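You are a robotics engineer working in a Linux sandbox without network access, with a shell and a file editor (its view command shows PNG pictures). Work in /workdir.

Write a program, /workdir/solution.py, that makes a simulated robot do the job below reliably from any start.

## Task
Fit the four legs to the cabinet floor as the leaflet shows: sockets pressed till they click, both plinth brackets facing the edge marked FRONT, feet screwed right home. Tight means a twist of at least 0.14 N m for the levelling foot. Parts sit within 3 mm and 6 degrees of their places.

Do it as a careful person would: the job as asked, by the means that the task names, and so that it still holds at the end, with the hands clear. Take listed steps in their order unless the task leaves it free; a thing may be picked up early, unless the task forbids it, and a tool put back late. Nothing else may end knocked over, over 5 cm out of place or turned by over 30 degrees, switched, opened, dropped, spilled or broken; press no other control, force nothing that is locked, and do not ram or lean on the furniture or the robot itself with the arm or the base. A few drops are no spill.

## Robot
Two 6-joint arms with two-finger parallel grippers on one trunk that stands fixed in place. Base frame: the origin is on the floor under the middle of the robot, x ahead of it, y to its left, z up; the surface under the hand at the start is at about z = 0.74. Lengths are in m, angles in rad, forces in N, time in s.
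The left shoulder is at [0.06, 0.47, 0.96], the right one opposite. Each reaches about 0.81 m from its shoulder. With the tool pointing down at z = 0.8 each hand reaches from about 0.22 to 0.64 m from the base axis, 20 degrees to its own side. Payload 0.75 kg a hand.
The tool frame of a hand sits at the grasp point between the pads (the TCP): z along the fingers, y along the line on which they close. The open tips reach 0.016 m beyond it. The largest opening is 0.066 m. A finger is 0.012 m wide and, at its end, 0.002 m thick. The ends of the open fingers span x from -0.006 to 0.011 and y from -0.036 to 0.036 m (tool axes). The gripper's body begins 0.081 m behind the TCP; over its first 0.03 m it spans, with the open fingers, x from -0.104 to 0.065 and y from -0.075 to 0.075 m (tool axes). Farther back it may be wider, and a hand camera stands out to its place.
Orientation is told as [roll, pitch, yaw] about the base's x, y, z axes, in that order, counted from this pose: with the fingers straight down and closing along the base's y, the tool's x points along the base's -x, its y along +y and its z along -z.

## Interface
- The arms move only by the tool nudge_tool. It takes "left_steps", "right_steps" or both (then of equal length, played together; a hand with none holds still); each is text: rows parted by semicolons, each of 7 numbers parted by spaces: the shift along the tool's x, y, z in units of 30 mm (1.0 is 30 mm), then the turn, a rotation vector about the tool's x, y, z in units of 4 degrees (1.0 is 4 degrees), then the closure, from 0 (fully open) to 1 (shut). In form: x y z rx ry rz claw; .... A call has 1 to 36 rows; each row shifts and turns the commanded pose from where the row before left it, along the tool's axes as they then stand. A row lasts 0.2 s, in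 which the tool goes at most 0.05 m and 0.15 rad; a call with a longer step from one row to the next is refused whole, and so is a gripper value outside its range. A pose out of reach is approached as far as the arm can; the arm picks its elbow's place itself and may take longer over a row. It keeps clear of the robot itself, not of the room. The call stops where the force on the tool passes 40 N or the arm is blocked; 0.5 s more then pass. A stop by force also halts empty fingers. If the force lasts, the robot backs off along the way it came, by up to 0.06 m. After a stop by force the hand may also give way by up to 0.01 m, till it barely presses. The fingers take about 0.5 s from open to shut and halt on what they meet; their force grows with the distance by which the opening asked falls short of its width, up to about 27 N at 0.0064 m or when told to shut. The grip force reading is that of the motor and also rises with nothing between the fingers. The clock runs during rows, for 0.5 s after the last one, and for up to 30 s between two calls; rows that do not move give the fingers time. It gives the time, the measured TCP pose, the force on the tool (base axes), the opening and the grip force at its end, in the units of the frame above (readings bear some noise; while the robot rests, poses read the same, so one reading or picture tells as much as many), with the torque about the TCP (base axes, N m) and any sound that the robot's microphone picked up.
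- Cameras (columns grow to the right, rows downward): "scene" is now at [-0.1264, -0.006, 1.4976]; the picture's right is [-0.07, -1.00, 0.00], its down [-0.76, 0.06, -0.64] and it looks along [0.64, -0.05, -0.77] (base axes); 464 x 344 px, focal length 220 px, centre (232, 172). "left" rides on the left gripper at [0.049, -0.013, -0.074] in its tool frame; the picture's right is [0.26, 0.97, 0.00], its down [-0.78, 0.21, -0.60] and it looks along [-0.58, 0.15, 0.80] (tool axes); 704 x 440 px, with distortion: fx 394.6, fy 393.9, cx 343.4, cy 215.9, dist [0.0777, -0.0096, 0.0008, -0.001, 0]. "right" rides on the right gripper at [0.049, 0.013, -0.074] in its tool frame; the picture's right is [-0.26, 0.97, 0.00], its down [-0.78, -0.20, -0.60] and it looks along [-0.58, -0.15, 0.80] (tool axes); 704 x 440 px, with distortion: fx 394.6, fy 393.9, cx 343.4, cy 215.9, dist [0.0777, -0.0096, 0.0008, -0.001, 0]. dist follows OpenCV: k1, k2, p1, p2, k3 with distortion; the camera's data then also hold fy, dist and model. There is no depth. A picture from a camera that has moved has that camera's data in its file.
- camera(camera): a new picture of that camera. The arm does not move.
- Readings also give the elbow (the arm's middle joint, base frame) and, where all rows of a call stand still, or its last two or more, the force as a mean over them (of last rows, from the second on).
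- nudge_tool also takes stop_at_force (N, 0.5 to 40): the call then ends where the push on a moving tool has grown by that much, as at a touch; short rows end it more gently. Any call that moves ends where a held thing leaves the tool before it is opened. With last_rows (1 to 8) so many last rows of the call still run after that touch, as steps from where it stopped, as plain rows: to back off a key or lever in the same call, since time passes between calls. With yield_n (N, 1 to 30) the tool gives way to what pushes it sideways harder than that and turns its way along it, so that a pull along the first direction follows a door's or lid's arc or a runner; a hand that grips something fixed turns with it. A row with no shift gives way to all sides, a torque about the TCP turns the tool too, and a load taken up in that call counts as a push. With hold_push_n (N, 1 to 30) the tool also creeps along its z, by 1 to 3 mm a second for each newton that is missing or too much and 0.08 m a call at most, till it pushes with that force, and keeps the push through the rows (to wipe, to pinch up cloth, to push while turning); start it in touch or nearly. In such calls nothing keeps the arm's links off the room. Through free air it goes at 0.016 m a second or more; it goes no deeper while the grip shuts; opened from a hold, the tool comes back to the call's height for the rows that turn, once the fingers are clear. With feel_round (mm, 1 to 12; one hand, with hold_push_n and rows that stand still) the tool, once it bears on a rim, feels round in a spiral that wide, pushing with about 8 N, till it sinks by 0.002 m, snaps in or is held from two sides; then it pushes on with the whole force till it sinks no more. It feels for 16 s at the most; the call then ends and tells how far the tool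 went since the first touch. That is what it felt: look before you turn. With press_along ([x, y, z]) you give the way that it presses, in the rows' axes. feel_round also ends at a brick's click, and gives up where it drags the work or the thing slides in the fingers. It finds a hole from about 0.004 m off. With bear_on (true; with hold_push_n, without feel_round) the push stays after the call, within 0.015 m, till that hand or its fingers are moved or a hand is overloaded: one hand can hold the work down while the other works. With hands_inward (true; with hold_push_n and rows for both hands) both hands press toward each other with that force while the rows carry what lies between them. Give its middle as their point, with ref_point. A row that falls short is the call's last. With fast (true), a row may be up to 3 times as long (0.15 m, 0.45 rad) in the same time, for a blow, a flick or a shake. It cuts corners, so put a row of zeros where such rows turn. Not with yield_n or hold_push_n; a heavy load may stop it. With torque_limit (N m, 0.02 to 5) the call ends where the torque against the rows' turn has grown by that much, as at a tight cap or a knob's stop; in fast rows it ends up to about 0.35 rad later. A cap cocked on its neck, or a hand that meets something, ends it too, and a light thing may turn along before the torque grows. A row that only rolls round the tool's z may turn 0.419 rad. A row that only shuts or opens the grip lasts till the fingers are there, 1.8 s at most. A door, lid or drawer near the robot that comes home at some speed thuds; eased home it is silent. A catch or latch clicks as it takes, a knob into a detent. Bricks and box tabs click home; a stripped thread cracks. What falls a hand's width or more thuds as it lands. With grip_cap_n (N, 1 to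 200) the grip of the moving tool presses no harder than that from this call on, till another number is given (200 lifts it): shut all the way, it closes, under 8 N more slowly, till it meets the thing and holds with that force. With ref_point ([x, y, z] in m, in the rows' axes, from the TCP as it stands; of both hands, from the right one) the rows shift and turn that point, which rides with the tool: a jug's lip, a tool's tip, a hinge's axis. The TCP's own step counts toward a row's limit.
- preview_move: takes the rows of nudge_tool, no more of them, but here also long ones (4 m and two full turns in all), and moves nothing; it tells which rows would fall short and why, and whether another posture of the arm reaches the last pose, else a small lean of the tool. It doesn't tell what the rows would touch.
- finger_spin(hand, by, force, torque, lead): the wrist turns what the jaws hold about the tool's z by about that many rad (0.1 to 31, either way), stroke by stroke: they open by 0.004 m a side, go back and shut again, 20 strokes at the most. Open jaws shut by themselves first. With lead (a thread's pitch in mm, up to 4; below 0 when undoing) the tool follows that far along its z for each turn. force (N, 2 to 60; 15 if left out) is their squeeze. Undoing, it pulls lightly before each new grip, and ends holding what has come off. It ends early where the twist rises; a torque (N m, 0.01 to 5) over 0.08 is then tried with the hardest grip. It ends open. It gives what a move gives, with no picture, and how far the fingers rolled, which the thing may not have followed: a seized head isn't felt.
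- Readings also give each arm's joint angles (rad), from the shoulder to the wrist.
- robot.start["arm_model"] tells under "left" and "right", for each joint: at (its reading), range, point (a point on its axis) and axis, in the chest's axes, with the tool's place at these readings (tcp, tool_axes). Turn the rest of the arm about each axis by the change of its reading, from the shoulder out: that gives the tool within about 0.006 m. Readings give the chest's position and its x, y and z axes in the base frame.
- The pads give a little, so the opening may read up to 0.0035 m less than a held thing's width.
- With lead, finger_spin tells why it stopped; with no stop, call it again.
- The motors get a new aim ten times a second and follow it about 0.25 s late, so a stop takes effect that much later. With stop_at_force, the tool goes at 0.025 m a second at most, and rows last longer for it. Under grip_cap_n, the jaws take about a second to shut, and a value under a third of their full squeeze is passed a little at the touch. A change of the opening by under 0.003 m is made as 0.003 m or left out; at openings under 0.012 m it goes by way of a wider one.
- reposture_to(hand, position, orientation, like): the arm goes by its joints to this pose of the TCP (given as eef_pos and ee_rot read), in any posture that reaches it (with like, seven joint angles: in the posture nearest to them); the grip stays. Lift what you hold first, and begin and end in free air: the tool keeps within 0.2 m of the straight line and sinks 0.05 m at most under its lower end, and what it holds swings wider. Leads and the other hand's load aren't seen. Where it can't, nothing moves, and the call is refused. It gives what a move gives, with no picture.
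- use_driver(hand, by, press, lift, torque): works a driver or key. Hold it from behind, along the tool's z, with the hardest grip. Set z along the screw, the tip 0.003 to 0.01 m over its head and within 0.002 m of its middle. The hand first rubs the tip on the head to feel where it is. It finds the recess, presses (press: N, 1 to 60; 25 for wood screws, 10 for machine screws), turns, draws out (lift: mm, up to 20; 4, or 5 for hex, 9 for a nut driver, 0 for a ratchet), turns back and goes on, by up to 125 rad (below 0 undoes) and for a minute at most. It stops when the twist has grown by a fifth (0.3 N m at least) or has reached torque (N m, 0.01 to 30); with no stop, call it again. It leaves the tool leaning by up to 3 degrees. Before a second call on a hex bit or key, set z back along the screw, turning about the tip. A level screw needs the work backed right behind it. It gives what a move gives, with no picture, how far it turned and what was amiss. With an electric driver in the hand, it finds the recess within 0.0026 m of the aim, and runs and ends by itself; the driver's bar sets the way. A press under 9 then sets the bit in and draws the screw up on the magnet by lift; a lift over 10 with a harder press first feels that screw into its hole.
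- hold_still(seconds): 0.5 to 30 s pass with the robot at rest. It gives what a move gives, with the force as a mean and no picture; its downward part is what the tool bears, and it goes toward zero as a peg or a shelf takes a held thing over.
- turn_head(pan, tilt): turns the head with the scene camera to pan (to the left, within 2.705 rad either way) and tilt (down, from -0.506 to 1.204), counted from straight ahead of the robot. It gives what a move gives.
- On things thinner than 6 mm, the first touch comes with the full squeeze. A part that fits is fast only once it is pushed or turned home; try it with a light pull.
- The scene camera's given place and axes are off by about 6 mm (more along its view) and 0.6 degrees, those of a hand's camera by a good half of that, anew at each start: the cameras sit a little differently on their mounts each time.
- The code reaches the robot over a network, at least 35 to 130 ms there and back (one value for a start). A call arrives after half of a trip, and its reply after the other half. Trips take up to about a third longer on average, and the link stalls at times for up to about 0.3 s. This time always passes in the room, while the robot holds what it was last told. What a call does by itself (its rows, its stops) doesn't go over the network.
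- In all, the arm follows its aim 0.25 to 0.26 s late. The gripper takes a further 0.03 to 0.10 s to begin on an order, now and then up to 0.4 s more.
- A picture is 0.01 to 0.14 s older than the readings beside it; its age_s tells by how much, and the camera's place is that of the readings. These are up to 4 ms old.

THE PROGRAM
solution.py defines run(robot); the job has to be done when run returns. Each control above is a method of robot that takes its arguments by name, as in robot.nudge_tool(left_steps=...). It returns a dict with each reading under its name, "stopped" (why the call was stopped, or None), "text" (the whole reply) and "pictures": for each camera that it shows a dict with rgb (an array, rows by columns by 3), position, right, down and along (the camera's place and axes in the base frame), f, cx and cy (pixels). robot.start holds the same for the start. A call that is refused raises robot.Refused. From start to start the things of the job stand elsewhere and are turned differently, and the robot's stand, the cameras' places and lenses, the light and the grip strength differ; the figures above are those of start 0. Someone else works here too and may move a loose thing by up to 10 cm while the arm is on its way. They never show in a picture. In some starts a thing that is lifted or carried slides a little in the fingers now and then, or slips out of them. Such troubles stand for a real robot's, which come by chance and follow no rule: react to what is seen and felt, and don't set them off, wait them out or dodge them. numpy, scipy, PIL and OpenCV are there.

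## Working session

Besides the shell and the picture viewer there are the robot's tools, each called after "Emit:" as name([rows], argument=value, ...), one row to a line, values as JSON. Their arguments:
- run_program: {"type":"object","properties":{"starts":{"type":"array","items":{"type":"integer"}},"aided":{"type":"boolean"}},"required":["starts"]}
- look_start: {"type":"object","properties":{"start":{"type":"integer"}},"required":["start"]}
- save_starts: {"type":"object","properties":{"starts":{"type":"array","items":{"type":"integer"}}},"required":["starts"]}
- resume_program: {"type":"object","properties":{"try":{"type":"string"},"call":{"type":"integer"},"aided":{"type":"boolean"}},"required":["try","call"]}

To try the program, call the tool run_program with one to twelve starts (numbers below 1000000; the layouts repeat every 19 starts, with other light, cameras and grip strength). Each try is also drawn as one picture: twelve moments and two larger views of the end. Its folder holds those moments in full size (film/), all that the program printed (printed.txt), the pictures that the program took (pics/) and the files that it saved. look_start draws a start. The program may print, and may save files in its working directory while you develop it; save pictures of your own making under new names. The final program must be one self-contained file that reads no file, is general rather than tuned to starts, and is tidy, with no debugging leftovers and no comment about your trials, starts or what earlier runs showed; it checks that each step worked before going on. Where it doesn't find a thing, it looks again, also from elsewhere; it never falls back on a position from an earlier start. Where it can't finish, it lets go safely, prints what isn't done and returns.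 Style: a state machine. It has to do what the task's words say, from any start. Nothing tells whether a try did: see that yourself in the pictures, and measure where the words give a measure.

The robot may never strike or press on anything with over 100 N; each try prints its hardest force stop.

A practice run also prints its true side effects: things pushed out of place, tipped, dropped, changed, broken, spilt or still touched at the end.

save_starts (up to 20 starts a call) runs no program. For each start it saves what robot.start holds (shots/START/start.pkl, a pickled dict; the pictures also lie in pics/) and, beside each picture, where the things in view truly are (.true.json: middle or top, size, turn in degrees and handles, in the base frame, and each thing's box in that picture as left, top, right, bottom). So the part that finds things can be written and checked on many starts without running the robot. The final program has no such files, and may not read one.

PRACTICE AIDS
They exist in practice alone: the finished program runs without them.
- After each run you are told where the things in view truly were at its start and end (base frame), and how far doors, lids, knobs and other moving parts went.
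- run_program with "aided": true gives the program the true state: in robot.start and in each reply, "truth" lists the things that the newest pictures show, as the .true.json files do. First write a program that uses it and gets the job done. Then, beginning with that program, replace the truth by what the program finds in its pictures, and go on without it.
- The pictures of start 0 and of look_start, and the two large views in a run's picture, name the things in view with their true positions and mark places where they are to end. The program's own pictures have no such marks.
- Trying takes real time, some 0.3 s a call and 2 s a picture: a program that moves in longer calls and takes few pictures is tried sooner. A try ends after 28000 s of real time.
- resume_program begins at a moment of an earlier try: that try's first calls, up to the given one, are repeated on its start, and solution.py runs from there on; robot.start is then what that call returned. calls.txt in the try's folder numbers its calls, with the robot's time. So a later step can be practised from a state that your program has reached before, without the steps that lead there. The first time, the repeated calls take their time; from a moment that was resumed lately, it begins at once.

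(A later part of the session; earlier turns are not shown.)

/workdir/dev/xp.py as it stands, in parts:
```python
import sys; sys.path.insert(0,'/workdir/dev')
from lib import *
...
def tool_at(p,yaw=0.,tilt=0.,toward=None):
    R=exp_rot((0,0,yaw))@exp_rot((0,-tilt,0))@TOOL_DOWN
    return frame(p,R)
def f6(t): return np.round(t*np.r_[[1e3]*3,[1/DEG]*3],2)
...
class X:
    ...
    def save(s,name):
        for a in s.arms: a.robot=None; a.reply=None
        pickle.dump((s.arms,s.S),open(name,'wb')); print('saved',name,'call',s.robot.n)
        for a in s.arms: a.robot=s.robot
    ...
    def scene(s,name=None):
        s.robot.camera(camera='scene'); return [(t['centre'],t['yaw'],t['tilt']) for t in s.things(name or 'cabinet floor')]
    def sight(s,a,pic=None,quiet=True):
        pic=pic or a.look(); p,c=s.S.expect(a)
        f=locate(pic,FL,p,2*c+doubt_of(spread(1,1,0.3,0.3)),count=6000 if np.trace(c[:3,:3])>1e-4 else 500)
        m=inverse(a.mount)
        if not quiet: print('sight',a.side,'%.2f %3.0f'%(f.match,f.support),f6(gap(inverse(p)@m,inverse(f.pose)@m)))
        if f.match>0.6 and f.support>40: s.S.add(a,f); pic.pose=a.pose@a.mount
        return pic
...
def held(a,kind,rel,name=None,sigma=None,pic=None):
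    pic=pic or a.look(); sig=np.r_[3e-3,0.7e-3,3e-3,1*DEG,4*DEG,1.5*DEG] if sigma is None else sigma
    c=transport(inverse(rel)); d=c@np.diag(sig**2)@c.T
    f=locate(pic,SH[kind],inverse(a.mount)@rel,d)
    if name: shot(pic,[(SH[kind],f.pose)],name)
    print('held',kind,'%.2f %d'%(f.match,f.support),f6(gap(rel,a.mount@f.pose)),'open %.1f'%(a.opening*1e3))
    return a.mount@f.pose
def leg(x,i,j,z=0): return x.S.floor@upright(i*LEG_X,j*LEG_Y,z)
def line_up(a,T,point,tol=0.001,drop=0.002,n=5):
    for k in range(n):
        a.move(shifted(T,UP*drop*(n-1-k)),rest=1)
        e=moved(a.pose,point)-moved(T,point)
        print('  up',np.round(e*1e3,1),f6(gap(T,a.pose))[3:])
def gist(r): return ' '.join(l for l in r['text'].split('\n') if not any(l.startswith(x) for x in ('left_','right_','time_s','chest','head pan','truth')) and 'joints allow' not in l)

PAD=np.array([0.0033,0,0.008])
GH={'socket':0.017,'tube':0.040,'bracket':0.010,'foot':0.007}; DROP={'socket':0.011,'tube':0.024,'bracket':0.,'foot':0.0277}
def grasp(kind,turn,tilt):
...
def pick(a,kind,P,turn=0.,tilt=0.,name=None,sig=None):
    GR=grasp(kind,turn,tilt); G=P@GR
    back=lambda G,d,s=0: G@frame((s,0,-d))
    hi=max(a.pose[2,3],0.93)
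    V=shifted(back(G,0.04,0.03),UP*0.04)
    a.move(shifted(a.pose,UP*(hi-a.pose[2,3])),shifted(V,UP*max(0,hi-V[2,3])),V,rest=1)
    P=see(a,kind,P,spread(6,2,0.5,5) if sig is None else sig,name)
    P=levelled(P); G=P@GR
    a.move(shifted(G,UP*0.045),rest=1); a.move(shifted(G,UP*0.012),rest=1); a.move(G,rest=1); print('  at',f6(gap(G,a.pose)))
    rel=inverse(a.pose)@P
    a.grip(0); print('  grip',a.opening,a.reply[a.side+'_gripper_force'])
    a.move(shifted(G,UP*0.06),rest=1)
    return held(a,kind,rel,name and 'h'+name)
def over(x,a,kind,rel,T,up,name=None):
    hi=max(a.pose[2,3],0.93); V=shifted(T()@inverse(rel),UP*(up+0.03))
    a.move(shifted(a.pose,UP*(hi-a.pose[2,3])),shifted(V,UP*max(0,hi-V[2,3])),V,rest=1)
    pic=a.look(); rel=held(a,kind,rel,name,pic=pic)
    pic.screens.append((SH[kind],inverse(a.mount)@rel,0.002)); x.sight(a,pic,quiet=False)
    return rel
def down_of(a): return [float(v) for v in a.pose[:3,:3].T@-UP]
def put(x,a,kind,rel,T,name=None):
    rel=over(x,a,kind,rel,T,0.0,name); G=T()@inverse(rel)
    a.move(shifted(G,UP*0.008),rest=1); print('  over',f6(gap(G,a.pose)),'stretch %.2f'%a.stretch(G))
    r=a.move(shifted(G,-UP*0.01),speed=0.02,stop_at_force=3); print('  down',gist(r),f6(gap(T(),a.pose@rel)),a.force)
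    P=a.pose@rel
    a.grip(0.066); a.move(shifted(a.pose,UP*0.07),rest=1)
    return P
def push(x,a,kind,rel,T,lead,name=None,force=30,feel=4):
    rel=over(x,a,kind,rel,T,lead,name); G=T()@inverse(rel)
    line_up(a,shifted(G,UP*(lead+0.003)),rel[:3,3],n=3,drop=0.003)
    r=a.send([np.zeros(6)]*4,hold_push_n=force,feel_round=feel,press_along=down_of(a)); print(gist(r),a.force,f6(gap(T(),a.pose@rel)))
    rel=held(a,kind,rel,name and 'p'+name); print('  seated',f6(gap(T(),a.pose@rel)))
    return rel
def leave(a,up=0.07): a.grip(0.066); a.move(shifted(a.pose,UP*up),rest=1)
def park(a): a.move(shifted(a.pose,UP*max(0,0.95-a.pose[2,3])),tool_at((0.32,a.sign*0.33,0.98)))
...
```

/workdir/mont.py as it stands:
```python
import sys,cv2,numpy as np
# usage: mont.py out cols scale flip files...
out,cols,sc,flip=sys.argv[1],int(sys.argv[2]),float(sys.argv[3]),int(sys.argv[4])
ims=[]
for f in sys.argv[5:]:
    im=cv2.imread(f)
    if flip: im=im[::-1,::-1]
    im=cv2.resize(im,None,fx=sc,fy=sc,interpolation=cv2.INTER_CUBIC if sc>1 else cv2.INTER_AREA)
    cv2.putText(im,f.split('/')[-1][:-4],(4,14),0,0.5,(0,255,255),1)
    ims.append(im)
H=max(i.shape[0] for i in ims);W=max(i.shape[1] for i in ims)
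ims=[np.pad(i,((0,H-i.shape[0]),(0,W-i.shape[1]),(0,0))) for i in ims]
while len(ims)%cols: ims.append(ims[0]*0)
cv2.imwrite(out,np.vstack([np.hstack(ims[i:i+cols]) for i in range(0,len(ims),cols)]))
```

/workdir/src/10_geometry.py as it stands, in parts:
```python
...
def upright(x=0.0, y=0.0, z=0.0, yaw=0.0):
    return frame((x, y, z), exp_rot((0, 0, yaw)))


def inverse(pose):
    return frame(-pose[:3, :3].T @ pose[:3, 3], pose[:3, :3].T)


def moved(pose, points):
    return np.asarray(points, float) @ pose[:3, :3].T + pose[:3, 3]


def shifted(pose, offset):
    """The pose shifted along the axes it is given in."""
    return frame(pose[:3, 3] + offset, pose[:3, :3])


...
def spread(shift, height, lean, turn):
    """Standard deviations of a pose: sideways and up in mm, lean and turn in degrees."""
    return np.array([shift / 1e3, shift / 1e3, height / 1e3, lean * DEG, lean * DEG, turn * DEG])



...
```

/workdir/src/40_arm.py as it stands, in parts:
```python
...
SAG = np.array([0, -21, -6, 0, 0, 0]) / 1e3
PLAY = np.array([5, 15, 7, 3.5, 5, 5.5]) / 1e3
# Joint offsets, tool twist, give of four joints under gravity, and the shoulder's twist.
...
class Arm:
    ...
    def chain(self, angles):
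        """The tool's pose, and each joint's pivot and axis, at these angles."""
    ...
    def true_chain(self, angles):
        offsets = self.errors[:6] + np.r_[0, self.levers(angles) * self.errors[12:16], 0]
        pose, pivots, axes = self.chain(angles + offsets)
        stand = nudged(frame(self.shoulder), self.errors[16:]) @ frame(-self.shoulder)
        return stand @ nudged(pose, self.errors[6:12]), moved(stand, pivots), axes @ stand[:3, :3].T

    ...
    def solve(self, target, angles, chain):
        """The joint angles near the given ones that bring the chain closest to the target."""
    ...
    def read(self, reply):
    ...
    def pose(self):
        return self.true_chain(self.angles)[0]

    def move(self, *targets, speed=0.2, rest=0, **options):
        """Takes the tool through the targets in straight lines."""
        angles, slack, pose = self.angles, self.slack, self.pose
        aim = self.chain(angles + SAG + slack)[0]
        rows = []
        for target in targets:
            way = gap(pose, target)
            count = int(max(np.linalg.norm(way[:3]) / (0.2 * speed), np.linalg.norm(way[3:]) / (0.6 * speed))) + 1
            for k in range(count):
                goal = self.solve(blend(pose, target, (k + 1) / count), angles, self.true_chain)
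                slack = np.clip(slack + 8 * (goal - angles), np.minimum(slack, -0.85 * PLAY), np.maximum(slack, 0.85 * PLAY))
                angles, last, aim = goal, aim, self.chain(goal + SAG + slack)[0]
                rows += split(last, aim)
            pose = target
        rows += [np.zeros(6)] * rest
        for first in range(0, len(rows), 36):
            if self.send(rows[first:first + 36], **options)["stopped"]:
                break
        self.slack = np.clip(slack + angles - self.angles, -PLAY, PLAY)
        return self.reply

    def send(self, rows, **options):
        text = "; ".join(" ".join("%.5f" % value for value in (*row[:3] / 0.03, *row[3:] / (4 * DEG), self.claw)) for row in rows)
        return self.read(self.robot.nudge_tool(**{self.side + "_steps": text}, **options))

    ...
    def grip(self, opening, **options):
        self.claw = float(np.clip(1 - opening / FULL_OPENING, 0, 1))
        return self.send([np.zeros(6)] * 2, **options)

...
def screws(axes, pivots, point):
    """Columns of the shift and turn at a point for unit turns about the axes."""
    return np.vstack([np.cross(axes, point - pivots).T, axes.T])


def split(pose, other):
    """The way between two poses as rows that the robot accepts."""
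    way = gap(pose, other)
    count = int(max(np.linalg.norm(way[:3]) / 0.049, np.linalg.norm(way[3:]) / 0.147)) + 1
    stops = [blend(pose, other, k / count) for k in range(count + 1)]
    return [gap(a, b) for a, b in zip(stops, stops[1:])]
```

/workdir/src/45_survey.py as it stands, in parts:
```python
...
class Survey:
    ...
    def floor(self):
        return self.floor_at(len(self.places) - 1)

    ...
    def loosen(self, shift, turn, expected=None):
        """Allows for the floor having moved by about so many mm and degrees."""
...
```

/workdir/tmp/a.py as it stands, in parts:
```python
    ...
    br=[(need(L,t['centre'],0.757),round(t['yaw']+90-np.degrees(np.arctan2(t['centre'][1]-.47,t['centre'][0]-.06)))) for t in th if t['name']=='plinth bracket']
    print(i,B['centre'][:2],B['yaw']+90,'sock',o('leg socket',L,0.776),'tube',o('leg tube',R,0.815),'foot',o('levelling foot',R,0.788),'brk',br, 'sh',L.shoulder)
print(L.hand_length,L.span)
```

View /workdir/tmp/m.png

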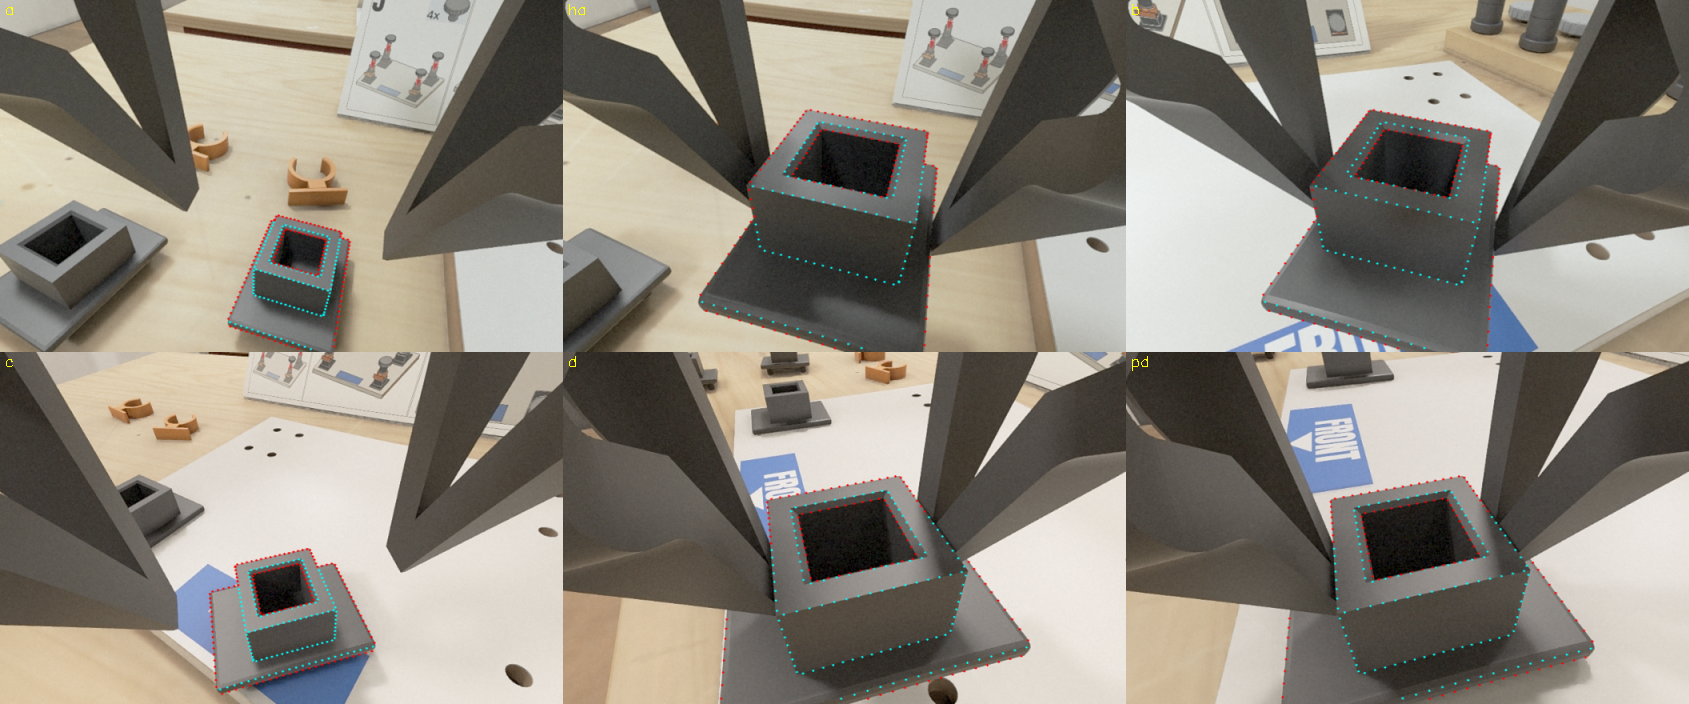

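```bash
cd /workdir; python - <<'EOF'
import re
s=open('src/40_arm.py').read()
s=s.replace("PLAY = np.array([5, 15, 7, 3.5, 5, 5.5]) / 1e3","PLAY = np.array([4.5, 12, 3, 2, 4, 3]) / 1e3")
s=s.replace("slack = np.clip(slack + 8 * (goal - angles), np.minimum(slack, -0.85 * PLAY), np.maximum(slack, 0.85 * PLAY))","slack = np.clip(slack + 5 * (goal - angles), -PLAY, PLAY)")
s=s.replace("self.slack = np.clip(slack + angles - self.angles, -PLAY, PLAY)","self.slack = slack")
open('src/40_arm.py','w').write(s)
s=open('dev/xp.py').read()
s=s.replace("GH={'socket':0.017","GH={'socket':0.021").replace("spread(6,2,0.5,5)","spread(6,0.4,0.5,5)")
s=s.replace("""    r=a.send([np.zeros(6)]*4,hold_push_n=force,feel_round=feel,press_along=down_of(a)); print(gist(r),a.force,f6(gap(T(),a.pose@rel)))
""","""    r=a.send([np.zeros(6)]*10,hold_push_n=force,press_along=down_of(a)); print(gist(r),a.force,f6(gap(T(),a.pose@rel)))
    if gap(T(),a.pose@rel)[2]>lead-0.004:
        r=a.send([np.zeros(6)]*4,hold_push_n=force,feel_round=feel,press_along=down_of(a)); print(gist(r),a.force,f6(gap(T(),a.pose@rel)))
""")
s=s.replace("def leave(a,up=0.07): a.grip(0.066); a.move","def leave(a,up=0.07): print('  leave',gist(a.grip(0.066))); a.move")
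open('dev/xp.py','w').write(s)
EOF
cat > solution.py <<'EOF'
import sys; sys.path.insert(0,'/workdir/dev')
from xp import *
def run(robot):
    x=X(robot,'/workdir/runs/015_start1/s3.pkl'); L,R=x.arms; park(L)
    P=upright(0.469,-0.307,0.770,4*DEG)
    rel=pick(R,'tube',P,0,0,'a.png',spread(6,1,0.5,0.01))
    rel=push(x,R,'tube',rel,lambda:leg(x,-1,-1,0.030),0.024,'b.png',force=15); leave(R)
    print(x.scene('leg tube')); x.save('s4.pkl')
    P=upright(0.543,-0.302,0.770,4*DEG)
    rel=pick(R,'tube',P,0,0,'c.png',spread(6,1,0.5,0.01))
    P=put(x,R,'tube',rel,lambda: x.S.floor@upright(-0.05,0,0.024,0),'d.png'); park(R)
    print(x.scene('leg tube'))
    rel=pick(L,'tube',P,0,0,'e.png',spread(6,1,0.5,3))
    rel=push(x,L,'tube',rel,lambda:leg(x,-1,1,0.030),0.024,'f.png',force=15); leave(L)
    print(x.scene('leg tube')); x.save('s5.pkl')
EOF
```

```text
(no output)
```

Emit:
resume_program(try="015_start1", call=96, aided=true)

```text
start 1: the program ran to its end; ended at 229 s after 55 calls; force stops 0; side effects: none; picture: runs/016_start1/film.png
truly, at the start (base frame, m): cabinet floor middle [0.549, 0.004, 0.749], turned -100.0 degrees; leg tube middle [0.469, -0.301, 0.788], turned -86.0 degrees; leg tube middle [0.543, -0.296, 0.788], turned -86.0 degrees; leg tube middle [0.618, -0.291, 0.788], turned -86.0 degrees; leg tube middle [0.693, -0.286, 0.788], turned -86.0 degrees; plinth bracket middle [0.669, 0.277, 0.748], turned -74.0 degrees; plinth bracket middle [0.694, 0.387, 0.748], turned -105.0 degrees; leg socket middle [0.454, 0.256, 0.76], turned -88.0 degrees; levelling foot middle [0.474, -0.385, 0.767], turned -86.0 degrees; leg socket middle [0.403, 0.38, 0.76], turned -98.0 degrees; levelling foot middle [0.549, -0.38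, 0.767], turned -86.0 degrees; leg socket middle [0.567, 0.277, 0.76], turned -96.0 degrees; levelling foot middle [0.624, -0.375, 0.767], turned -86.0 degrees; leg socket middle [0.549, 0.399, 0.76], turned -107.0 degrees; levelling foot middle [0.699, -0.37, 0.767], turned -86.0 degrees; leg rack middle [0.584, -0.336, 0.754], turned -86.0 degrees
truly, at the end (base frame, m): cabinet floor middle [0.434, 0.009, 0.749], turned -93.0 degrees; leg tube middle [0.342, -0.122, 0.806], turned -93.0 degrees; leg tube middle [0.358, 0.202, 0.78], turned 87.0 degrees; leg tube middle [0.618, -0.291, 0.788], turned -86.0 degrees; leg tube middle [0.693, -0.286, 0.788], turned -86.0 degrees; plinth bracket middle [0.669, 0.277, 0.748], turned -74.0 degrees; plinth bracket middle [0.694, 0.387, 0.748], turned -105.0 degrees; leg socket middle [0.356, 0.148, 0.767], turned -93.0 degrees; levelling foot middle [0.474, -0.385, 0.767], turned -86.0 degrees; leg socket middle [0.403, 0.38, 0.76], turned -98.0 degrees; levelling foot middle [0.549, -0.38, 0.767], turned -86.0 degrees; leg socket middle [0.342, -0.122, 0.767], turned -93.0 degrees; levelling foot middle [0.624, -0.375, 0.767], turned -86.0 degrees; leg socket middle [0.549, 0.399, 0.76], turned -107.0 degrees; levelling foot middle [0.698, -0.37, 0.767], turned -86.0 degrees; leg rack middle [0.583, -0.336, 0.754], turned -86.0 degrees
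179 [ 1.87  0.63  1.69 -0.22 -0.36 -0.3 ] open 30.0
held tube 0.66 176 [-0.03  0.03 -0.01  0.03  0.03  0.1 ] open 30.0
sight right 0.84  42 [ 2.89 -2.74  0.4   0.13  0.16  0.72]
  up [ 1.7 -2.   5. ] [0.56 0.39 0.58]
  up [2.4 0.4 3.8] [-0.26 -0.22  0.05]
  up [0.3 0.  0.3] [-0.21 -0.04 -0.01]
heard: snap [ 0.1 -1.2 16.2] [ 2.48  2.76 21.94  0.93 -0.59 -0.03]
the right tool went since the first touch: [0.0052, 0.0016, -0.0245] stopped in row 4 (right hand): it sank and bears again, or is held from two sides; the commanded pose is now the measured one [-0.2  0.   1.6] [ 7.65  5.81 -2.24  2.56 -0.66 -0.21]
held tube 0.62 167 [-1.18 -0.68  1.02 -1.06  1.58 -0.14] open 30.4
  seated [ 5.34  4.25 -1.01  1.69  1.02 -0.22]
  leave 
[([0.342, -0.122, 0.806], -93.0, 0), ([0.543, -0.296, 0.788], -86.0, 0), ([0.618, -0.291, 0.788], -86.0, 0)]
saved s4.pkl call 20
see tube 0.92 210 [-2.47 -1.08 -1.3  -0.04  0.04  0.  ]
  at [-0.21  0.21  0.67 -0.35 -0.27 -0.09]
  grip 0.0304 30.2
held tube 0.68 174 [ 1.36  0.32  1.09  0.27 -0.64 -0.03] open 30.4
held tube 0.80 195 [ 0.08 -0.01 -0.08  0.01 -0.05 -0.45] open 30.4
sight right 0.53  19 [ 1.21  0.14  1.51  0.03  0.3  -0.01]
  over [-6.17 -0.   -9.65 -0.11 -0.08  0.84] stretch 0.95
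  down stopped in row 4 (right hand): the force on the tool changed by as much as was asked; the commanded pose now lies on the row's line, as far along as the tool got [ 0.47 -1.1   1.48 -0.67  0.42 -0.43] [-3.  -3.7 -1.6]
[([0.342, -0.122, 0.806], -93.0, 0), ([0.377, 0.005, 0.8], -91.0, 0), ([0.618, -0.291, 0.788], -86.0, 0), ([0.693, -0.286, 0.788], -86.0, 0)]
see tube 0.94 228 [-0.66 -0.13 -3.91  0.71 -0.44  1.54]
  at [-0.55 -1.47 -1.69  0.28 -0.18 -0.18]
  grip 0.03 29.9
held tube 0.85 191 [ 0.1  -0.92  2.    0.77 -0.25  0.31] open 30.0
held tube 0.77 181 [-0.06 -0.04  0.01 -0.03  0.06  0.  ] open 30.0
sight left 0.83  52 [ 1.35 -3.6   2.28  0.29  0.13 -0.13]
  up [1.8 0.8 4.8] [-0.21 -0.06  0.13]
  up [-0.4  1.4  1.4] [-0.    0.16 -0.07]
  up [ 1.1 -0.2  0.7] [ 0.23 -0.23 -0.2 ]
 [-1.2  2.1 13.9] [ 5.55 -3.28 22.57 -0.99 -1.43  0.18]
the left tool went since the first touch: [-0.0017, 0.0001, -0.0006] [-3.6  0.8  9. ] [ 3.36 -3.03 22.25 -1.01 -0.84 -1.72]
held tube 0.70 171 [-0.36 -0.73  0.63 -1.21  0.72 -0.75] open 30.0
  seated [ 2.83 -4.59 22.55 -2.15 -0.04 -2.51]
  leave 
[([0.342, -0.122, 0.806], -93.0, 0), ([0.358, 0.201, 0.782], 87.0, 122), ([0.618, -0.291, 0.788], -86.0, 0), ([0.693, -0.286, 0.788], -86.0, 0)]
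saved s5.pkl call 55
```

```bash
cd /workdir; head -5 runs/016_start1/printed.txt; cat runs/016_start1/trace.txt | cut -c1-250 | sed -n '1,20p;40,55p'; python mont.py tmp/m.png 3 0.8 0 runs/016_start1/{a,ha,b,pb,d,e,he,f,pf}.png
```

```text
see tube 0.90 208 [-2.75 -0.59 -2.1  -0.07 -0.04 -0.  ]
  at [-1.52  0.89 -1.7  -0.11 -0.26 -0.19]
  grip 0.03 29.8
held tube 0.70 179 [ 1.87  0.63  1.69 -0.22 -0.36 -0.3 ] open 30.0
held tube 0.66 176 [-0.03  0.03 -0.01  0.03  0.03  0.1 ] open 30.0
1 1.9s nudge_tool {'left_steps': 8} [[0.3227, 0.3388, 0.9872], [1.7, -0.3, 1.0], [-0.06, -0.04, 0.05], 0.066] | 
2 2.4s nudge_tool {'right_steps': 10} [[0.453, -0.3015, 0.9039], [1.2, 0.1, 0.7], [-0.04, 0.01, -0.03], 0.066] | 
3 1.1s camera {'camera': 'right'}  | 
4 1.1s nudge_tool {'right_steps': 3} [[0.4651, -0.3, 0.858], [-3.1, -0.9, -1.1], [-0.06, 0.05, -0.07], 0.066] | 
5 0.8s nudge_tool {'right_steps': 2} [[0.4737, -0.3001, 0.8302], [-0.5, 0.2, 1.5], [-0.05, 0.01, -0.01], 0.066] | 
6 0.8s nudge_tool {'right_steps': 2} [[0.4725, -0.2998, 0.8186], [0.8, 0.4, -0.1], [-0.03, 0.01, -0.03], 0.066] | 
7 2.2s nudge_tool {'right_steps': 2} [[0.472, -0.3003, 0.8174], [1.3, -0.2, 5.8], [-0.13, 0.01, -0.04], 0.03] | 
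8 2.3s nudge_tool {'right_steps': 3} [[0.4655, -0.3037, 0.8749], [-0.5, -0.7, -2.1], [0.03, -0.01, 0.06], 0.03] | 
9 1.2s camera {'camera': 'right'}  | 
10 4.5s nudge_tool {'right_steps': 11} [[0.339, -0.1199, 0.8921], [0.6, 0.4, 0.9], [0.02, -0.01, 0.02], 0.03] | 
11 1.1s camera {'camera': 'right'}  | 
12 2.0s nudge_tool {'right_steps': 2} [[0.3404, -0.1261, 0.8702], [-0.8, -0.7, 0.0], [0.02, -0.01, -0.05], 0.03] | 
13 1.5s nudge_tool {'right_steps': 2} [[0.3405, -0.1244, 0.8691], [2.2, 2.6, -1.3], [0.01, 0.01, -0.05], 0.03] | 
14 1.6s nudge_tool {'right_steps': 2} [[0.3386, -0.1247, 0.8655], [0.6, 1.2, 0.0], [-0.02, 0.06, 0.01], 0.03] | 
15 5.8s nudge_tool {'right_steps': 10, 'hold_push_n': 15, 'press_along': [-0.0004754332083472249, -0.008812810469688358, 0.9999610534090265]} [[0.3404, -0.1227, 0.8602], [0.1, -1.2, 16.2], [-0.22, 0.09, -0.06], 0.0304] | heard: snap
16 34.2s nudge_tool {'right_steps': 4, 'hold_push_n': 15, 'feel_round': 4, 'press_along': [0.009219986940898718, -0.021334309512969163, 0.9997298830576261]} [[0.3457, -0.1213, 0.8359], [-0.2, 0.0, 1.6], [0.01, -0.08, -0.05], 0.0304] | the right tool 
17 1.6s camera {'camera': 'right'}  | 
18 2.5s nudge_tool {'right_steps': 2} [[0.3461, -0.1217, 0.8359], [0.5, 0.7, 0.3], [-0.02, 0.03, 0.04], 0.066] | 
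19 1.1s nudge_tool {'right_steps': 3} [[0.3443, -0.1224, 0.91], [0.7, -0.6, -1.6], [0.0, 0.01, 0.0], 0.066] | 
20 0.6s camera {'camera': 'scene'}  | 
40 1.4s nudge_tool {'left_steps': 2} [[0.3852, 0.005, 0.8363], [-1.1, 3.1, 1.3], [-0.04, -0.05, 0.02], 0.066] | 
41 0.9s nudge_tool {'left_steps': 2} [[0.3846, 0.0056, 0.826], [0.3, -1.0, 1.3], [0.04, 0.02, 0.01], 0.066] | 
42 2.1s nudge_tool {'left_steps': 2} [[0.3846, 0.0057, 0.8258], [0.2, -0.2, 3.6], [-0.1, 0.01, 0.03], 0.03] | 
43 2.3s nudge_tool {'left_steps': 3} [[0.3822, 0.0089, 0.8795], [-0.5, -1.1, -2.5], [-0.02, -0.06, 0.02], 0.03] | 
44 1.4s camera {'camera': 'left'}  | 
45 4.1s nudge_tool {'left_steps': 9} [[0.3578, 0.1411, 0.893], [-0.5, -1.0, 0.7], [0.05, 0.01, 0.03], 0.03] | 
46 1.7s camera {'camera': 'left'}  | 
47 2.0s nudge_tool {'left_steps': 2} [[0.3589, 0.1464, 0.8656], [0.2, -0.7, 0.4], [-0.01, 0.02, 0.03], 0.03] | 
48 1.6s nudge_tool {'left_steps': 2} [[0.3568, 0.1472, 0.8622], [0.6, -1.1, -0.4], [0.01, 0.02, -0.01], 0.03] | 
49 1.5s nudge_tool {'left_steps': 2} [[0.3579, 0.1457, 0.8614], [0.1, -0.7, 0.0], [0.03, 0.02, -0.05], 0.03] | 
50 6.1s nudge_tool {'left_steps': 10, 'hold_push_n': 15, 'press_along': [0.003791968832940192, 0.022054152177902204, 0.9997495863185357]} [[0.3611, 0.1429, 0.8563], [-1.2, 2.1, 13.9], [0.06, 0.08, -0.04], 0.03] | 
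51 42.7s nudge_tool {'left_steps': 4, 'hold_push_n': 15, 'feel_round': 4, 'press_along': [0.024788310436569542, 0.03530748153581096, 0.999069027351613]} [[0.3594, 0.1432, 0.8559], [-3.6, 0.8, 9.0], [-0.08, 0.27, 0.03], 0.03] | the left tool went sinc
52 1.6s camera {'camera': 'left'}  | 
53 2.7s nudge_tool {'left_steps': 2} [[0.3655, 0.151, 0.8486], [-1.7, 1.2, 0.4], [-0.05, 0.0, 0.0], 0.066] | 
54 2.2s nudge_tool {'left_steps': 3} [[0.3632, 0.1538, 0.9162], [-0.2, 0.3, -1.1], [0.0, -0.01, -0.02], 0.066] | 
55 0.9s camera {'camera': 'scene'}  | 
```

View /workdir/tmp/m.png

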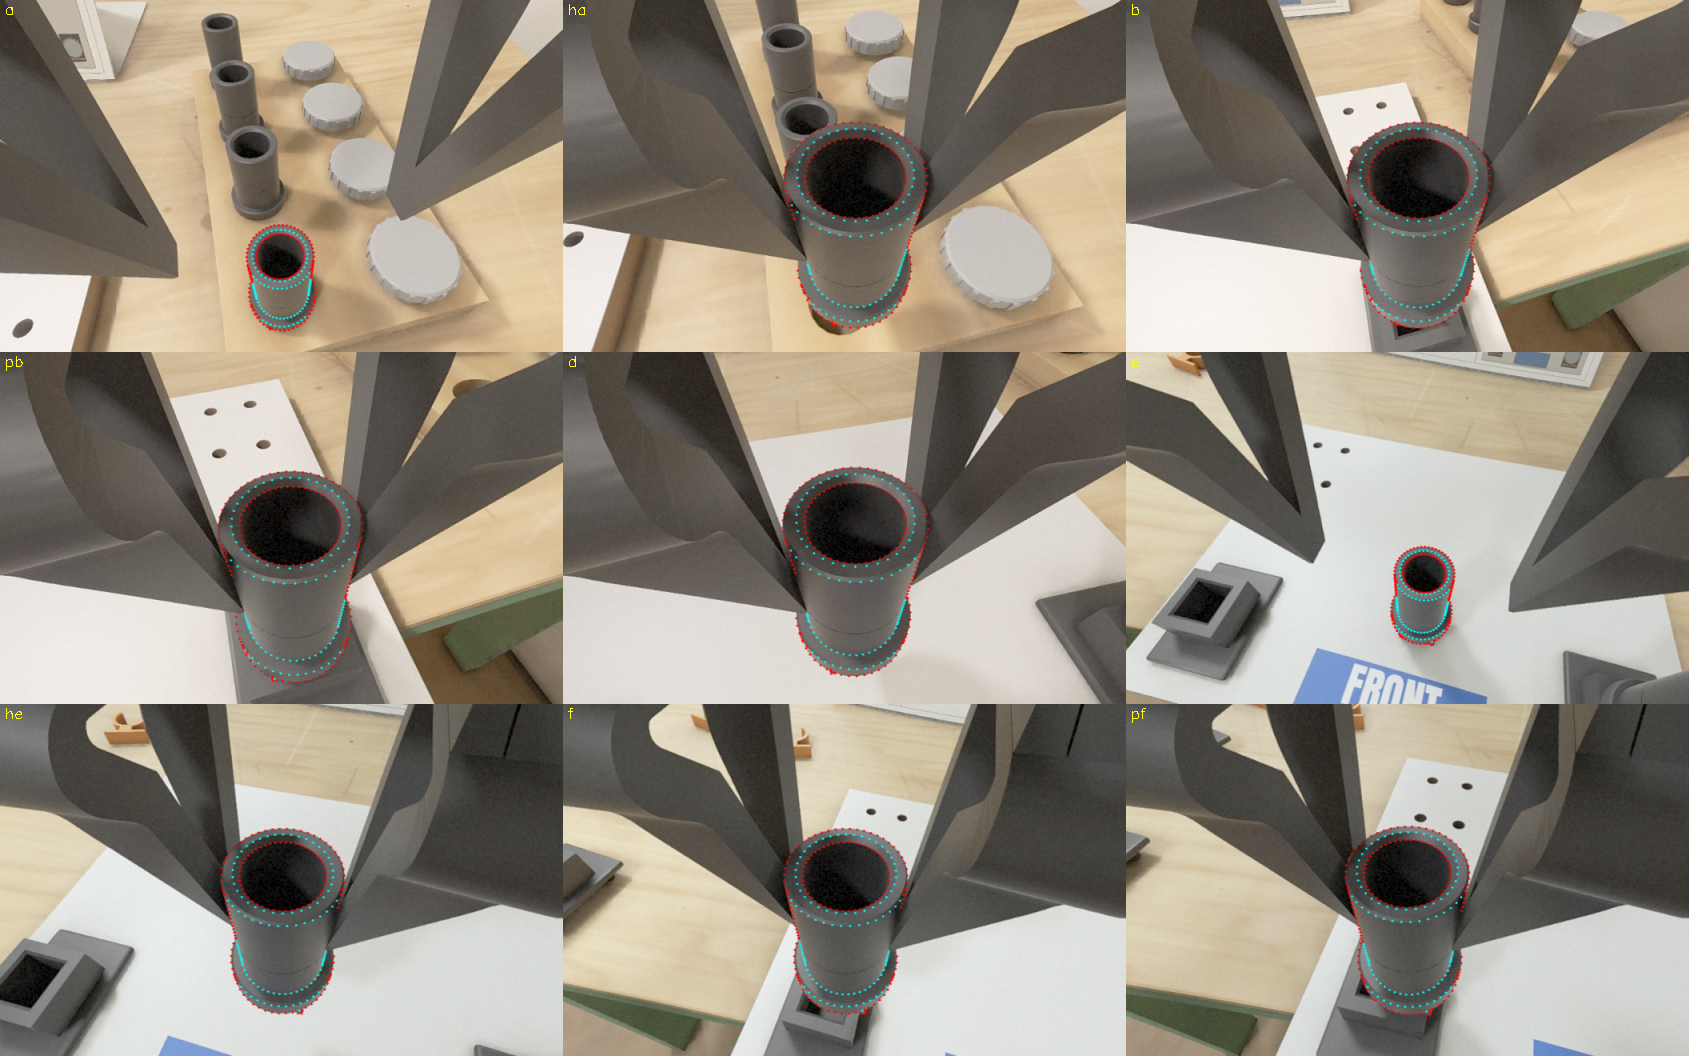

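```bash
cd /workdir; cat > solution.py <<'EOF'
import sys; sys.path.insert(0,'/workdir/dev')
from xp import *
def run(robot):
    x=X(robot); L,R=x.arms; log=[]
    for a in (L,R):
        park(R if a is L else L)
        B=x.S.floor; T=tool_at(moved(B,(-0.06,a.sign*0.12,0.016))); a.grip(0)
        a.move(shifted(T,UP*0.1),rest=1); x.sight(a)
        a.move(shifted(T,UP*0.02),rest=1); a.move(shifted(T,-UP*0.02),speed=0.02,stop_at_force=3)
        aim=a.angles+SAG+a.slack
        for j,step,seq in ((1,15e-3,[1]*5),(2,15e-3,[1,-1,-1,1]),(4,15e-3,[1,1,-2,-1,-1,2]),(0,10e-3,[1,1,-2,-1,-1,2]),(3,15e-3,[1,1,-2,-1,-1,2]),(1,15e-3,[-1]*4)):
            for d in seq:
                new=aim+np.eye(6)[j]*step*d
                r=a.send(split(a.chain(aim)[0],a.chain(new)[0])+[np.zeros(6)]*3); aim=new
                P,piv,ax=a.chain(a.angles)
                log.append((a.side,j,aim,a.angles,np.r_[r[a.side+'_wrist_force'],r[a.side+'_ft_torque']],screws(ax,piv,P[:3,3]),P,r['stopped']))
        a.move(shifted(T,UP*0.1))
    pickle.dump(log,open('log.pkl','wb'))
EOF
cat > tmp/a.py <<'EOF'
import sys,glob; sys.path.insert(0,'/workdir/dev')
from xp import *
for f in sorted(glob.glob('runs/017_*/log.pkl')):
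  log=pickle.load(open(f,'rb'))
  for side in ('left','right'):
    l=[e for e in log if e[0]==side and not e[7]]
    off=np.array([e[2]-e[3] for e in l]); tau=np.array([-e[5].T@e[4] for e in l])
    print(f,side,len(l),[ '%.1f±%.2f'%(np.polyfit(off[:,j],tau[:,j],1)[0],np.std(tau[:,j]-np.polyval(np.polyfit(off[:,j],tau[:,j],1),off[:,j]))) for j in range(5)])
    if f.endswith('start1/log.pkl') and side=='left':
        for e,o,t in zip(l,off,tau): print(e[1],np.round(o*1e3),np.round(t,2),e[4][:3],np.round(e[6][:3,3]*1e3,1))
EOF
```

```text
(no output)
```

Emit:
run_program(starts=[1,24], aided=true)

```text
start 1: the program ran to its end; ended at 105 s after 76 calls; force stops 1, the hardest at 44 N; side effects: none; picture: runs/017_start1/film.png
truly, at the start (base frame, m): cabinet floor middle [0.549, 0.004, 0.749], turned -100.0 degrees; leg tube middle [0.469, -0.301, 0.788], turned -86.0 degrees; leg tube middle [0.543, -0.296, 0.788], turned -86.0 degrees; leg tube middle [0.618, -0.291, 0.788], turned -86.0 degrees; leg tube middle [0.693, -0.286, 0.788], turned -86.0 degrees; plinth bracket middle [0.669, 0.277, 0.748], turned -74.0 degrees; plinth bracket middle [0.694, 0.387, 0.748], turned -105.0 degrees; leg socket middle [0.454, 0.256, 0.76], turned -88.0 degrees; levelling foot middle [0.474, -0.385, 0.767], turned -86.0 degrees; leg socket middle [0.403, 0.38, 0.76], turned -98.0 degrees; levelling foot middle [0.549, -0.38, 0.767], turned -86.0 degrees; leg socket middle [0.567, 0.277, 0.76], turned -96.0 degrees; levelling foot middle [0.624, -0.375, 0.767], turned -86.0 degrees; leg socket middle [0.549, 0.399, 0.76], turned -107.0 degrees; levelling foot middle [0.699, -0.37, 0.767], turned -86.0 degrees; leg rack middle [0.584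, -0.336, 0.754], turned -86.0 degrees
truly, at the end (base frame, m): cabinet floor middle [0.549, 0.004, 0.749], turned -100.0 degrees; leg tube middle [0.469, -0.301, 0.788], turned -86.0 degrees; leg tube middle [0.543, -0.296, 0.788], turned -86.0 degrees; leg tube middle [0.618, -0.291, 0.788], turned -86.0 degrees; leg tube middle [0.693, -0.286, 0.788], turned -86.0 degrees; plinth bracket middle [0.669, 0.277, 0.748], turned -74.0 degrees; plinth bracket middle [0.694, 0.387, 0.748], turned -105.0 degrees; leg socket middle [0.454, 0.256, 0.76], turned -88.0 degrees; levelling foot middle [0.474, -0.385, 0.767], turned -86.0 degrees; leg socket middle [0.403, 0.38, 0.76], turned -98.0 degrees; levelling foot middle [0.549, -0.38, 0.767], turned -86.0 degrees; leg socket middle [0.567, 0.277, 0.76], turned -96.0 degrees; levelling foot middle [0.624, -0.375, 0.767], turned -86.0 degrees; leg socket middle [0.549, 0.399, 0.76], turned -107.0 degrees; levelling foot middle [0.699, -0.37, 0.767], turned -86.0 degrees; leg rack middle [0.584, -0.336, 0.754], turned -86.0 degrees

start 24: the program ran to its end; ended at 109 s after 76 calls; force stops 0; side effects: none; picture: runs/017_start24/film.png
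truly, at the start (base frame, m): cabinet floor middle [0.545, -0.039, 0.749], turned -87.0 degrees; leg tube middle [0.405, -0.304, 0.788], turned -92.0 degrees; leg tube middle [0.48, -0.307, 0.788], turned -92.0 degrees; leg tube middle [0.555, -0.31, 0.788], turned -92.0 degrees; leg tube middle [0.63, -0.313, 0.788], turned -92.0 degrees; plinth bracket middle [0.612, 0.207, 0.748], turned -49.0 degrees; plinth bracket middle [0.666, 0.305, 0.748], turned -119.0 degrees; leg socket middle [0.36, 0.201, 0.76], turned -86.0 degrees; levelling foot middle [0.401, -0.388, 0.767], turned -92.0 degrees; leg socket middle [0.348, 0.324, 0.76], turned -99.0 degrees; levelling foot middle [0.476, -0.391, 0.767], turned -92.0 degrees; leg socket middle [0.523, 0.213, 0.76], turned -89.0 degrees; levelling foot middle [0.551, -0.394, 0.767], turned -92.0 degrees; leg socket middle [0.484, 0.336, 0.76], turned -85.0 degrees; levelling foot middle [0.626, -0.397, 0.767], turned -92.0 degrees; leg rack middle [0.516, -0.35, 0.754], turned -92.0 degrees
truly, at the end (base frame, m): cabinet floor middle [0.545, -0.039, 0.749], turned -87.0 degrees; leg tube middle [0.405, -0.304, 0.788], turned -92.0 degrees; leg tube middle [0.48, -0.307, 0.788], turned -92.0 degrees; leg tube middle [0.555, -0.31, 0.788], turned -92.0 degrees; leg tube middle [0.63, -0.313, 0.788], turned -92.0 degrees; plinth bracket middle [0.612, 0.207, 0.748], turned -49.0 degrees; plinth bracket middle [0.666, 0.305, 0.748], turned -119.0 degrees; leg socket middle [0.36, 0.201, 0.76], turned -86.0 degrees; levelling foot middle [0.401, -0.388, 0.767], turned -92.0 degrees; leg socket middle [0.348, 0.324, 0.76], turned -99.0 degrees; levelling foot middle [0.476, -0.391, 0.767], turned -92.0 degrees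; leg socket middle [0.523, 0.213, 0.76], turned -89.0 degrees; levelling foot middle [0.551, -0.394, 0.767], turned -92.0 degrees; leg socket middle [0.484, 0.336, 0.76], turned -85.0 degrees; levelling foot middle [0.626, -0.397, 0.767], turned -92.0 degrees; leg rack middle [0.516, -0.35, 0.754], turned -92.0 degrees
```

```bash
cd /workdir; python tmp/a.py; ls -la --time-style=full-iso runs/017_*/ | grep -E "trace|printed|log"; head -1 runs/017_*/trace.txt | cut -c1-100
```

```text
runs/017_start1/log.pkl left 31 ['73.5±0.36', '223.9±1.26', '85.6±1.34', '33.1±0.17', '64.2±0.45']
1 [-4.  6. -3. -2. -9. -3.] [ 0.13 -0.49 -1.03  0.01 -0.74  0.03] [-3.   2.6  0.3] [511.2 134.1 780.6]
1 [-5. 14. -3. -2. -6. -3.] [-0.48  0.11  0.07 -0.14 -0.   -0.01] [-0.4 -0.8  0.2] [510.6 134.3 776.6]
1 [-4. 22. -4. -3. -4. -2.] [-0.6   2.63  0.22 -0.24 -1.07 -0.01] [-4.9  2.3  6.4] [509.7 135.3 772.2]
1 [ -3.  31.   7.  -4. -15.  -1.] [ 0.28  6.35  2.56  0.17 -0.69  0.02] [-1.7  1.9 12.3] [509.8 135.3 772.2]
1 [ -3.  46.   7.  -4. -15.  -0.] [ 0.06  9.81  3.73  0.17 -1.25  0.04] [-4.   3.2 19.3] [509.9 135.4 772.2]
2 [-3. 53.  8. -4. -2. -1.] [ 0.22 11.47  6.28  0.18  0.42 -0.  ] [ 2.9 -1.7 19.5] [509.7 135.6 772.2]
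2 [ -3.  48.   3.  -3. -11.  -1.] [ 0.29 10.47  4.55  0.22 -0.83  0.04] [-1.6  1.9 19.8] [509.9 135.5 772.2]
2 [ -3.  46.  -6.  -4. -16.  -2.] [ 0.06  9.31  2.79  0.14 -1.96  0.05] [-6.7  5.2 19.6] [510.  135.3 772.2]
2 [ -4.  45.  10.  -3. -18.  -3.] [-0.57 10.21  3.96 -0.07 -1.25  0.06] [-4.5  2.2 20. ] [510.  135.4 772.2]
4 [-3. 44. 13. -4. -6. -2.] [ 0.01  9.45  4.34  0.06 -0.44 -0.05] [-1.2  0.8 17.3] [509.9 135.4 772.3]
4 [-3. 43. 15. -4.  7. -2.] [-0.09  9.15  4.91 -0.02  0.33 -0.06] [ 1.3 -1.3 15.5] [509.9 135.5 772.3]
4 [ -3.  39.  22.  -3. -29.  -2.] [-0.12 10.68  4.    0.07 -1.45 -0.04] [-4.9  3.3 21.1] [510.1 135.4 772.2]
4 [ -3.  40.  19.  -4. -41.  -2.] [-0.08 10.86  3.57  0.06 -2.08  0.03] [-6.4  4.6 22.5] [510.1 135.3 772.1]
4 [ -3.  43.  12.  -3. -49.  -3.] [ 0.75 11.32  2.85  0.36 -3.03  0.05] [-9.1  8.5 24.9] [510.2 135.3 772.1]
4 [ -3.  43.  13.  -4. -21.  -2.] [-0.31 10.05  3.7   0.05 -1.38  0.04] [-5.1  3.2 19.9] [510.  135.4 772.2]
0 [  7.  41.  18.  -3. -25.  -3.] [ 0.71  9.21  2.73  0.3  -1.97 -0.  ] [-6.1  6.1 19.4] [510.1 135.4 772.2]
0 [ 14.  41.  18.   4. -24.  -5.] [ 1.13 10.58  4.23  0.5  -1.24 -0.01] [-2.2  4.1 20.6] [510.1 135.3 772.2]
0 [ -4.  41.  18.  -1. -25.  -2.] [ 0.42  9.79  3.76  0.29 -1.29  0.02] [-3.3  3.4 19.3] [510.1 135.3 772.2]
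0 [-14.  39.  22.  -3. -28.  -1.] [-0.33  9.81  3.05 -0.   -1.95  0.03] [-7.2  4.7 20.4] [510.1 135.2 772.2]
0 [-23.  45.  10.  -5. -17.  -2.] [-1.5  10.75  4.88 -0.34 -0.66  0.07] [-2.7 -1.2 20. ] [510.  135.3 772.2]
0 [ -3.  45.  10.  -5. -17.  -2.] [ 0.7   9.63  3.48  0.31 -1.39  0.  ] [-4.1  4.6 19.2] [510.1 135.4 772.2]
3 [ -1.  47.   6.   6. -14.  -0.] [ 0.94 10.01  4.5   0.52 -0.67  0.07] [-0.1  2.3 18.7] [510.  135.5 772.1]
3 [  4.  45.   9.   7. -16.  -2.] [ 0.58  9.15  3.09  0.37 -1.58  0.09] [-4.6  4.9 18.7] [510.1 135.6 772. ]
3 [ -2.  42.  16.  -7. -22.  -3.] [-0.4   9.79  3.29 -0.15 -1.71 -0.08] [-6.3  3.6 20. ] [510.1 135.4 772.1]
3 [ -5.  41.  18. -14. -24.  -3.] [-0.63  9.96  2.94 -0.23 -2.14 -0.07] [-8.3  4.6 21. ] [510.2 135.2 772.2]
3 [-11.  44.  11. -14. -18.  -0.] [-0.96 10.36  4.8  -0.28 -0.54 -0.03] [-1.8 -0.9 19.1] [510.  135.  772.4]
3 [ -5.  48.   4.   1. -11.   0.] [-0.21  9.88  3.7   0.09 -1.29  0.06] [-4.6  3.1 19.5] [510.  135.2 772.3]
1 [ -5.  32.   6.  -1. -13.   0.] [ 0.19  7.81  3.45  0.26 -0.53  0.07] [-1.1  1.4 14.6] [510.  135.2 772.2]
1 [-4. 23. -6. -1. -1.  2.] [-0.19  6.34  3.37  0.02  0.1  -0.  ] [ 1.  -1.2 11. ] [509.8 135.2 772.2]
1 [-4.  8. -7. -2. -1. -2.] [-0.43  4.58  3.07 -0.07  0.71  0.06] [ 2.9 -3.   6.9] [509.7 135.2 772.2]
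1 [-5. -7. -4. -0. -8. -4.] [-0.07 -0.26  0.25 -0.03  0.38  0.  ] [ 1.4 -1.2 -1.1] [509.  135.5 772.5]
runs/017_start1/log.pkl right 30 ['51.8±0.29', '82.3±6.48', '43.3±2.48', '30.8±0.11', '-28.4±0.98']
runs/017_start24/log.pkl left 31 ['75.7±0.29', '215.6±1.54', '153.7±1.45', '32.4±0.13', '84.5±0.67']
runs/017_start24/log.pkl right 31 ['52.6±0.38', '204.1±1.30', '172.1±0.99', '30.4±0.16', '82.3±0.51']
-rw-r--r--  1 agent agent   45335 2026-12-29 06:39:02.745313862 +0000 log.pkl
-rw-r--r--  1 agent agent       0 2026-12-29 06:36:59.997473779 +0000 printed.txt
-rw-r--r--  1 agent agent    9593 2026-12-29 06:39:02.740589933 +0000 trace.txt
-rw-r--r--  1 agent agent   45173 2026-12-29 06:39:17.424067977 +0000 log.pkl
-rw-r--r--  1 agent agent       0 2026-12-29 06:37:00.067868474 +0000 printed.txt
-rw-r--r--  1 agent agent    8757 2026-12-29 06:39:17.420108408 +0000 trace.txt
==> runs/017_start1/trace.txt <==
1 1.6s nudge_tool {'right_steps': 5} [[0.3235, -0.325, 0.9845], [2.5, 1.2, 1.2], [-0.02, 0.03, -0.05

==> runs/017_start24/trace.txt <==
1 1.7s nudge_tool {'right_steps': 6} [[0.3209, -0.3193, 0.9842], [1.4, 0.9, 0.4], [0.0, -0.01, -0.05
```

```bash
cd /workdir; cat >> dev/xp.py <<'EOF'

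STIFF=np.array([65,215,215,31,60,20.])
def goto(a,target,force=0.,rows=3,rest=1,**opt):
    """one call: aim for target with extra joint offset for a downward force"""
    old=getattr(a,'load',np.zeros(6)); angles,slack=a.angles,a.slack
    base=getattr(a,'aimed',None)
    if base is None: base=angles+SAG+slack
    goal=a.solve(target,angles,a.true_chain); P,piv,ax=a.true_chain(goal)
    load=screws(ax,piv,P[:3,3]).T@np.r_[0,0,-force,0,0,0]/STIFF
    new=goal+a.offset+load
    pts=[a.chain(base+(new-base)*k/rows)[0] for k in range(rows+1)]
    a.aimed=new
    return a.send([r for p,q in zip(pts,pts[1:]) for r in split(p,q)]+[np.zeros(6)]*rest,**opt)
def begin(a): a.aimed=a.angles+SAG+a.slack; a.offset=SAG+a.slack
def stepin(x,a,kind,rel,T,lead,name,forces=(5,10,20,30),step=0.005):
    rel=over(x,a,kind,rel,T,lead,name); G=T()@inverse(rel)
    line_up(a,shifted(G,UP*(lead+0.003)),rel[:3,3],n=3,drop=0.003); begin(a)
    show=lambda tag,r: print('  ',tag,f6(gap(T(),a.pose@rel)),a.force,gist(r)[:60])
    for h in list(np.arange(lead+0.003-step,0,-step))+[0]:
        show('h%.0f'%(h*1e3),goto(a,shifted(G,UP*h),rows=1))
    for f in forces: show('f%d'%f,goto(a,G,f))
    show('off',goto(a,G,0))
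    return held(a,kind,rel,'p'+name)
EOF
cat > solution.py <<'EOF'
import sys; sys.path.insert(0,'/workdir/dev')
from xp import *
def run(robot):
    x=X(robot,'/workdir/runs/016_start1/s4.pkl'); L,R=x.arms
    x.S.loosen(8,2)
    R.move(tool_at((0.30,-0.08,0.93),0.3),rest=1); x.sight(R,quiet=False); print(x.S.places)
    P=upright(0.669+0.009,0.277-0.007+0.002,0.740,16*DEG)
    rel=pick(L,'bracket',P,-20*DEG,18*DEG,'a.png',spread(6,0.5,0.5,4)) if park(R) is None else 0
    P=put(x,L,'bracket',rel,lambda: x.S.floor@upright(-0.05,0,0,20*DEG),'b.png'); park(L)
    print(x.scene('plinth bracket'))
    rel=pick(R,'bracket',P,0,0,'c.png',spread(6,0.5,0.5,4))
    x.save('s5.pkl'); np.save('rel.npy',rel)
    rel=stepin(x,R,'bracket',rel,lambda:leg(x,-1,-1,0.040),0.0516,'d.png',(5,10),0.008); leave(R,0.09)
    print(x.scene('plinth bracket'),x.scene()); x.save('s6.pkl')
EOF
```

```text
(no output)
```

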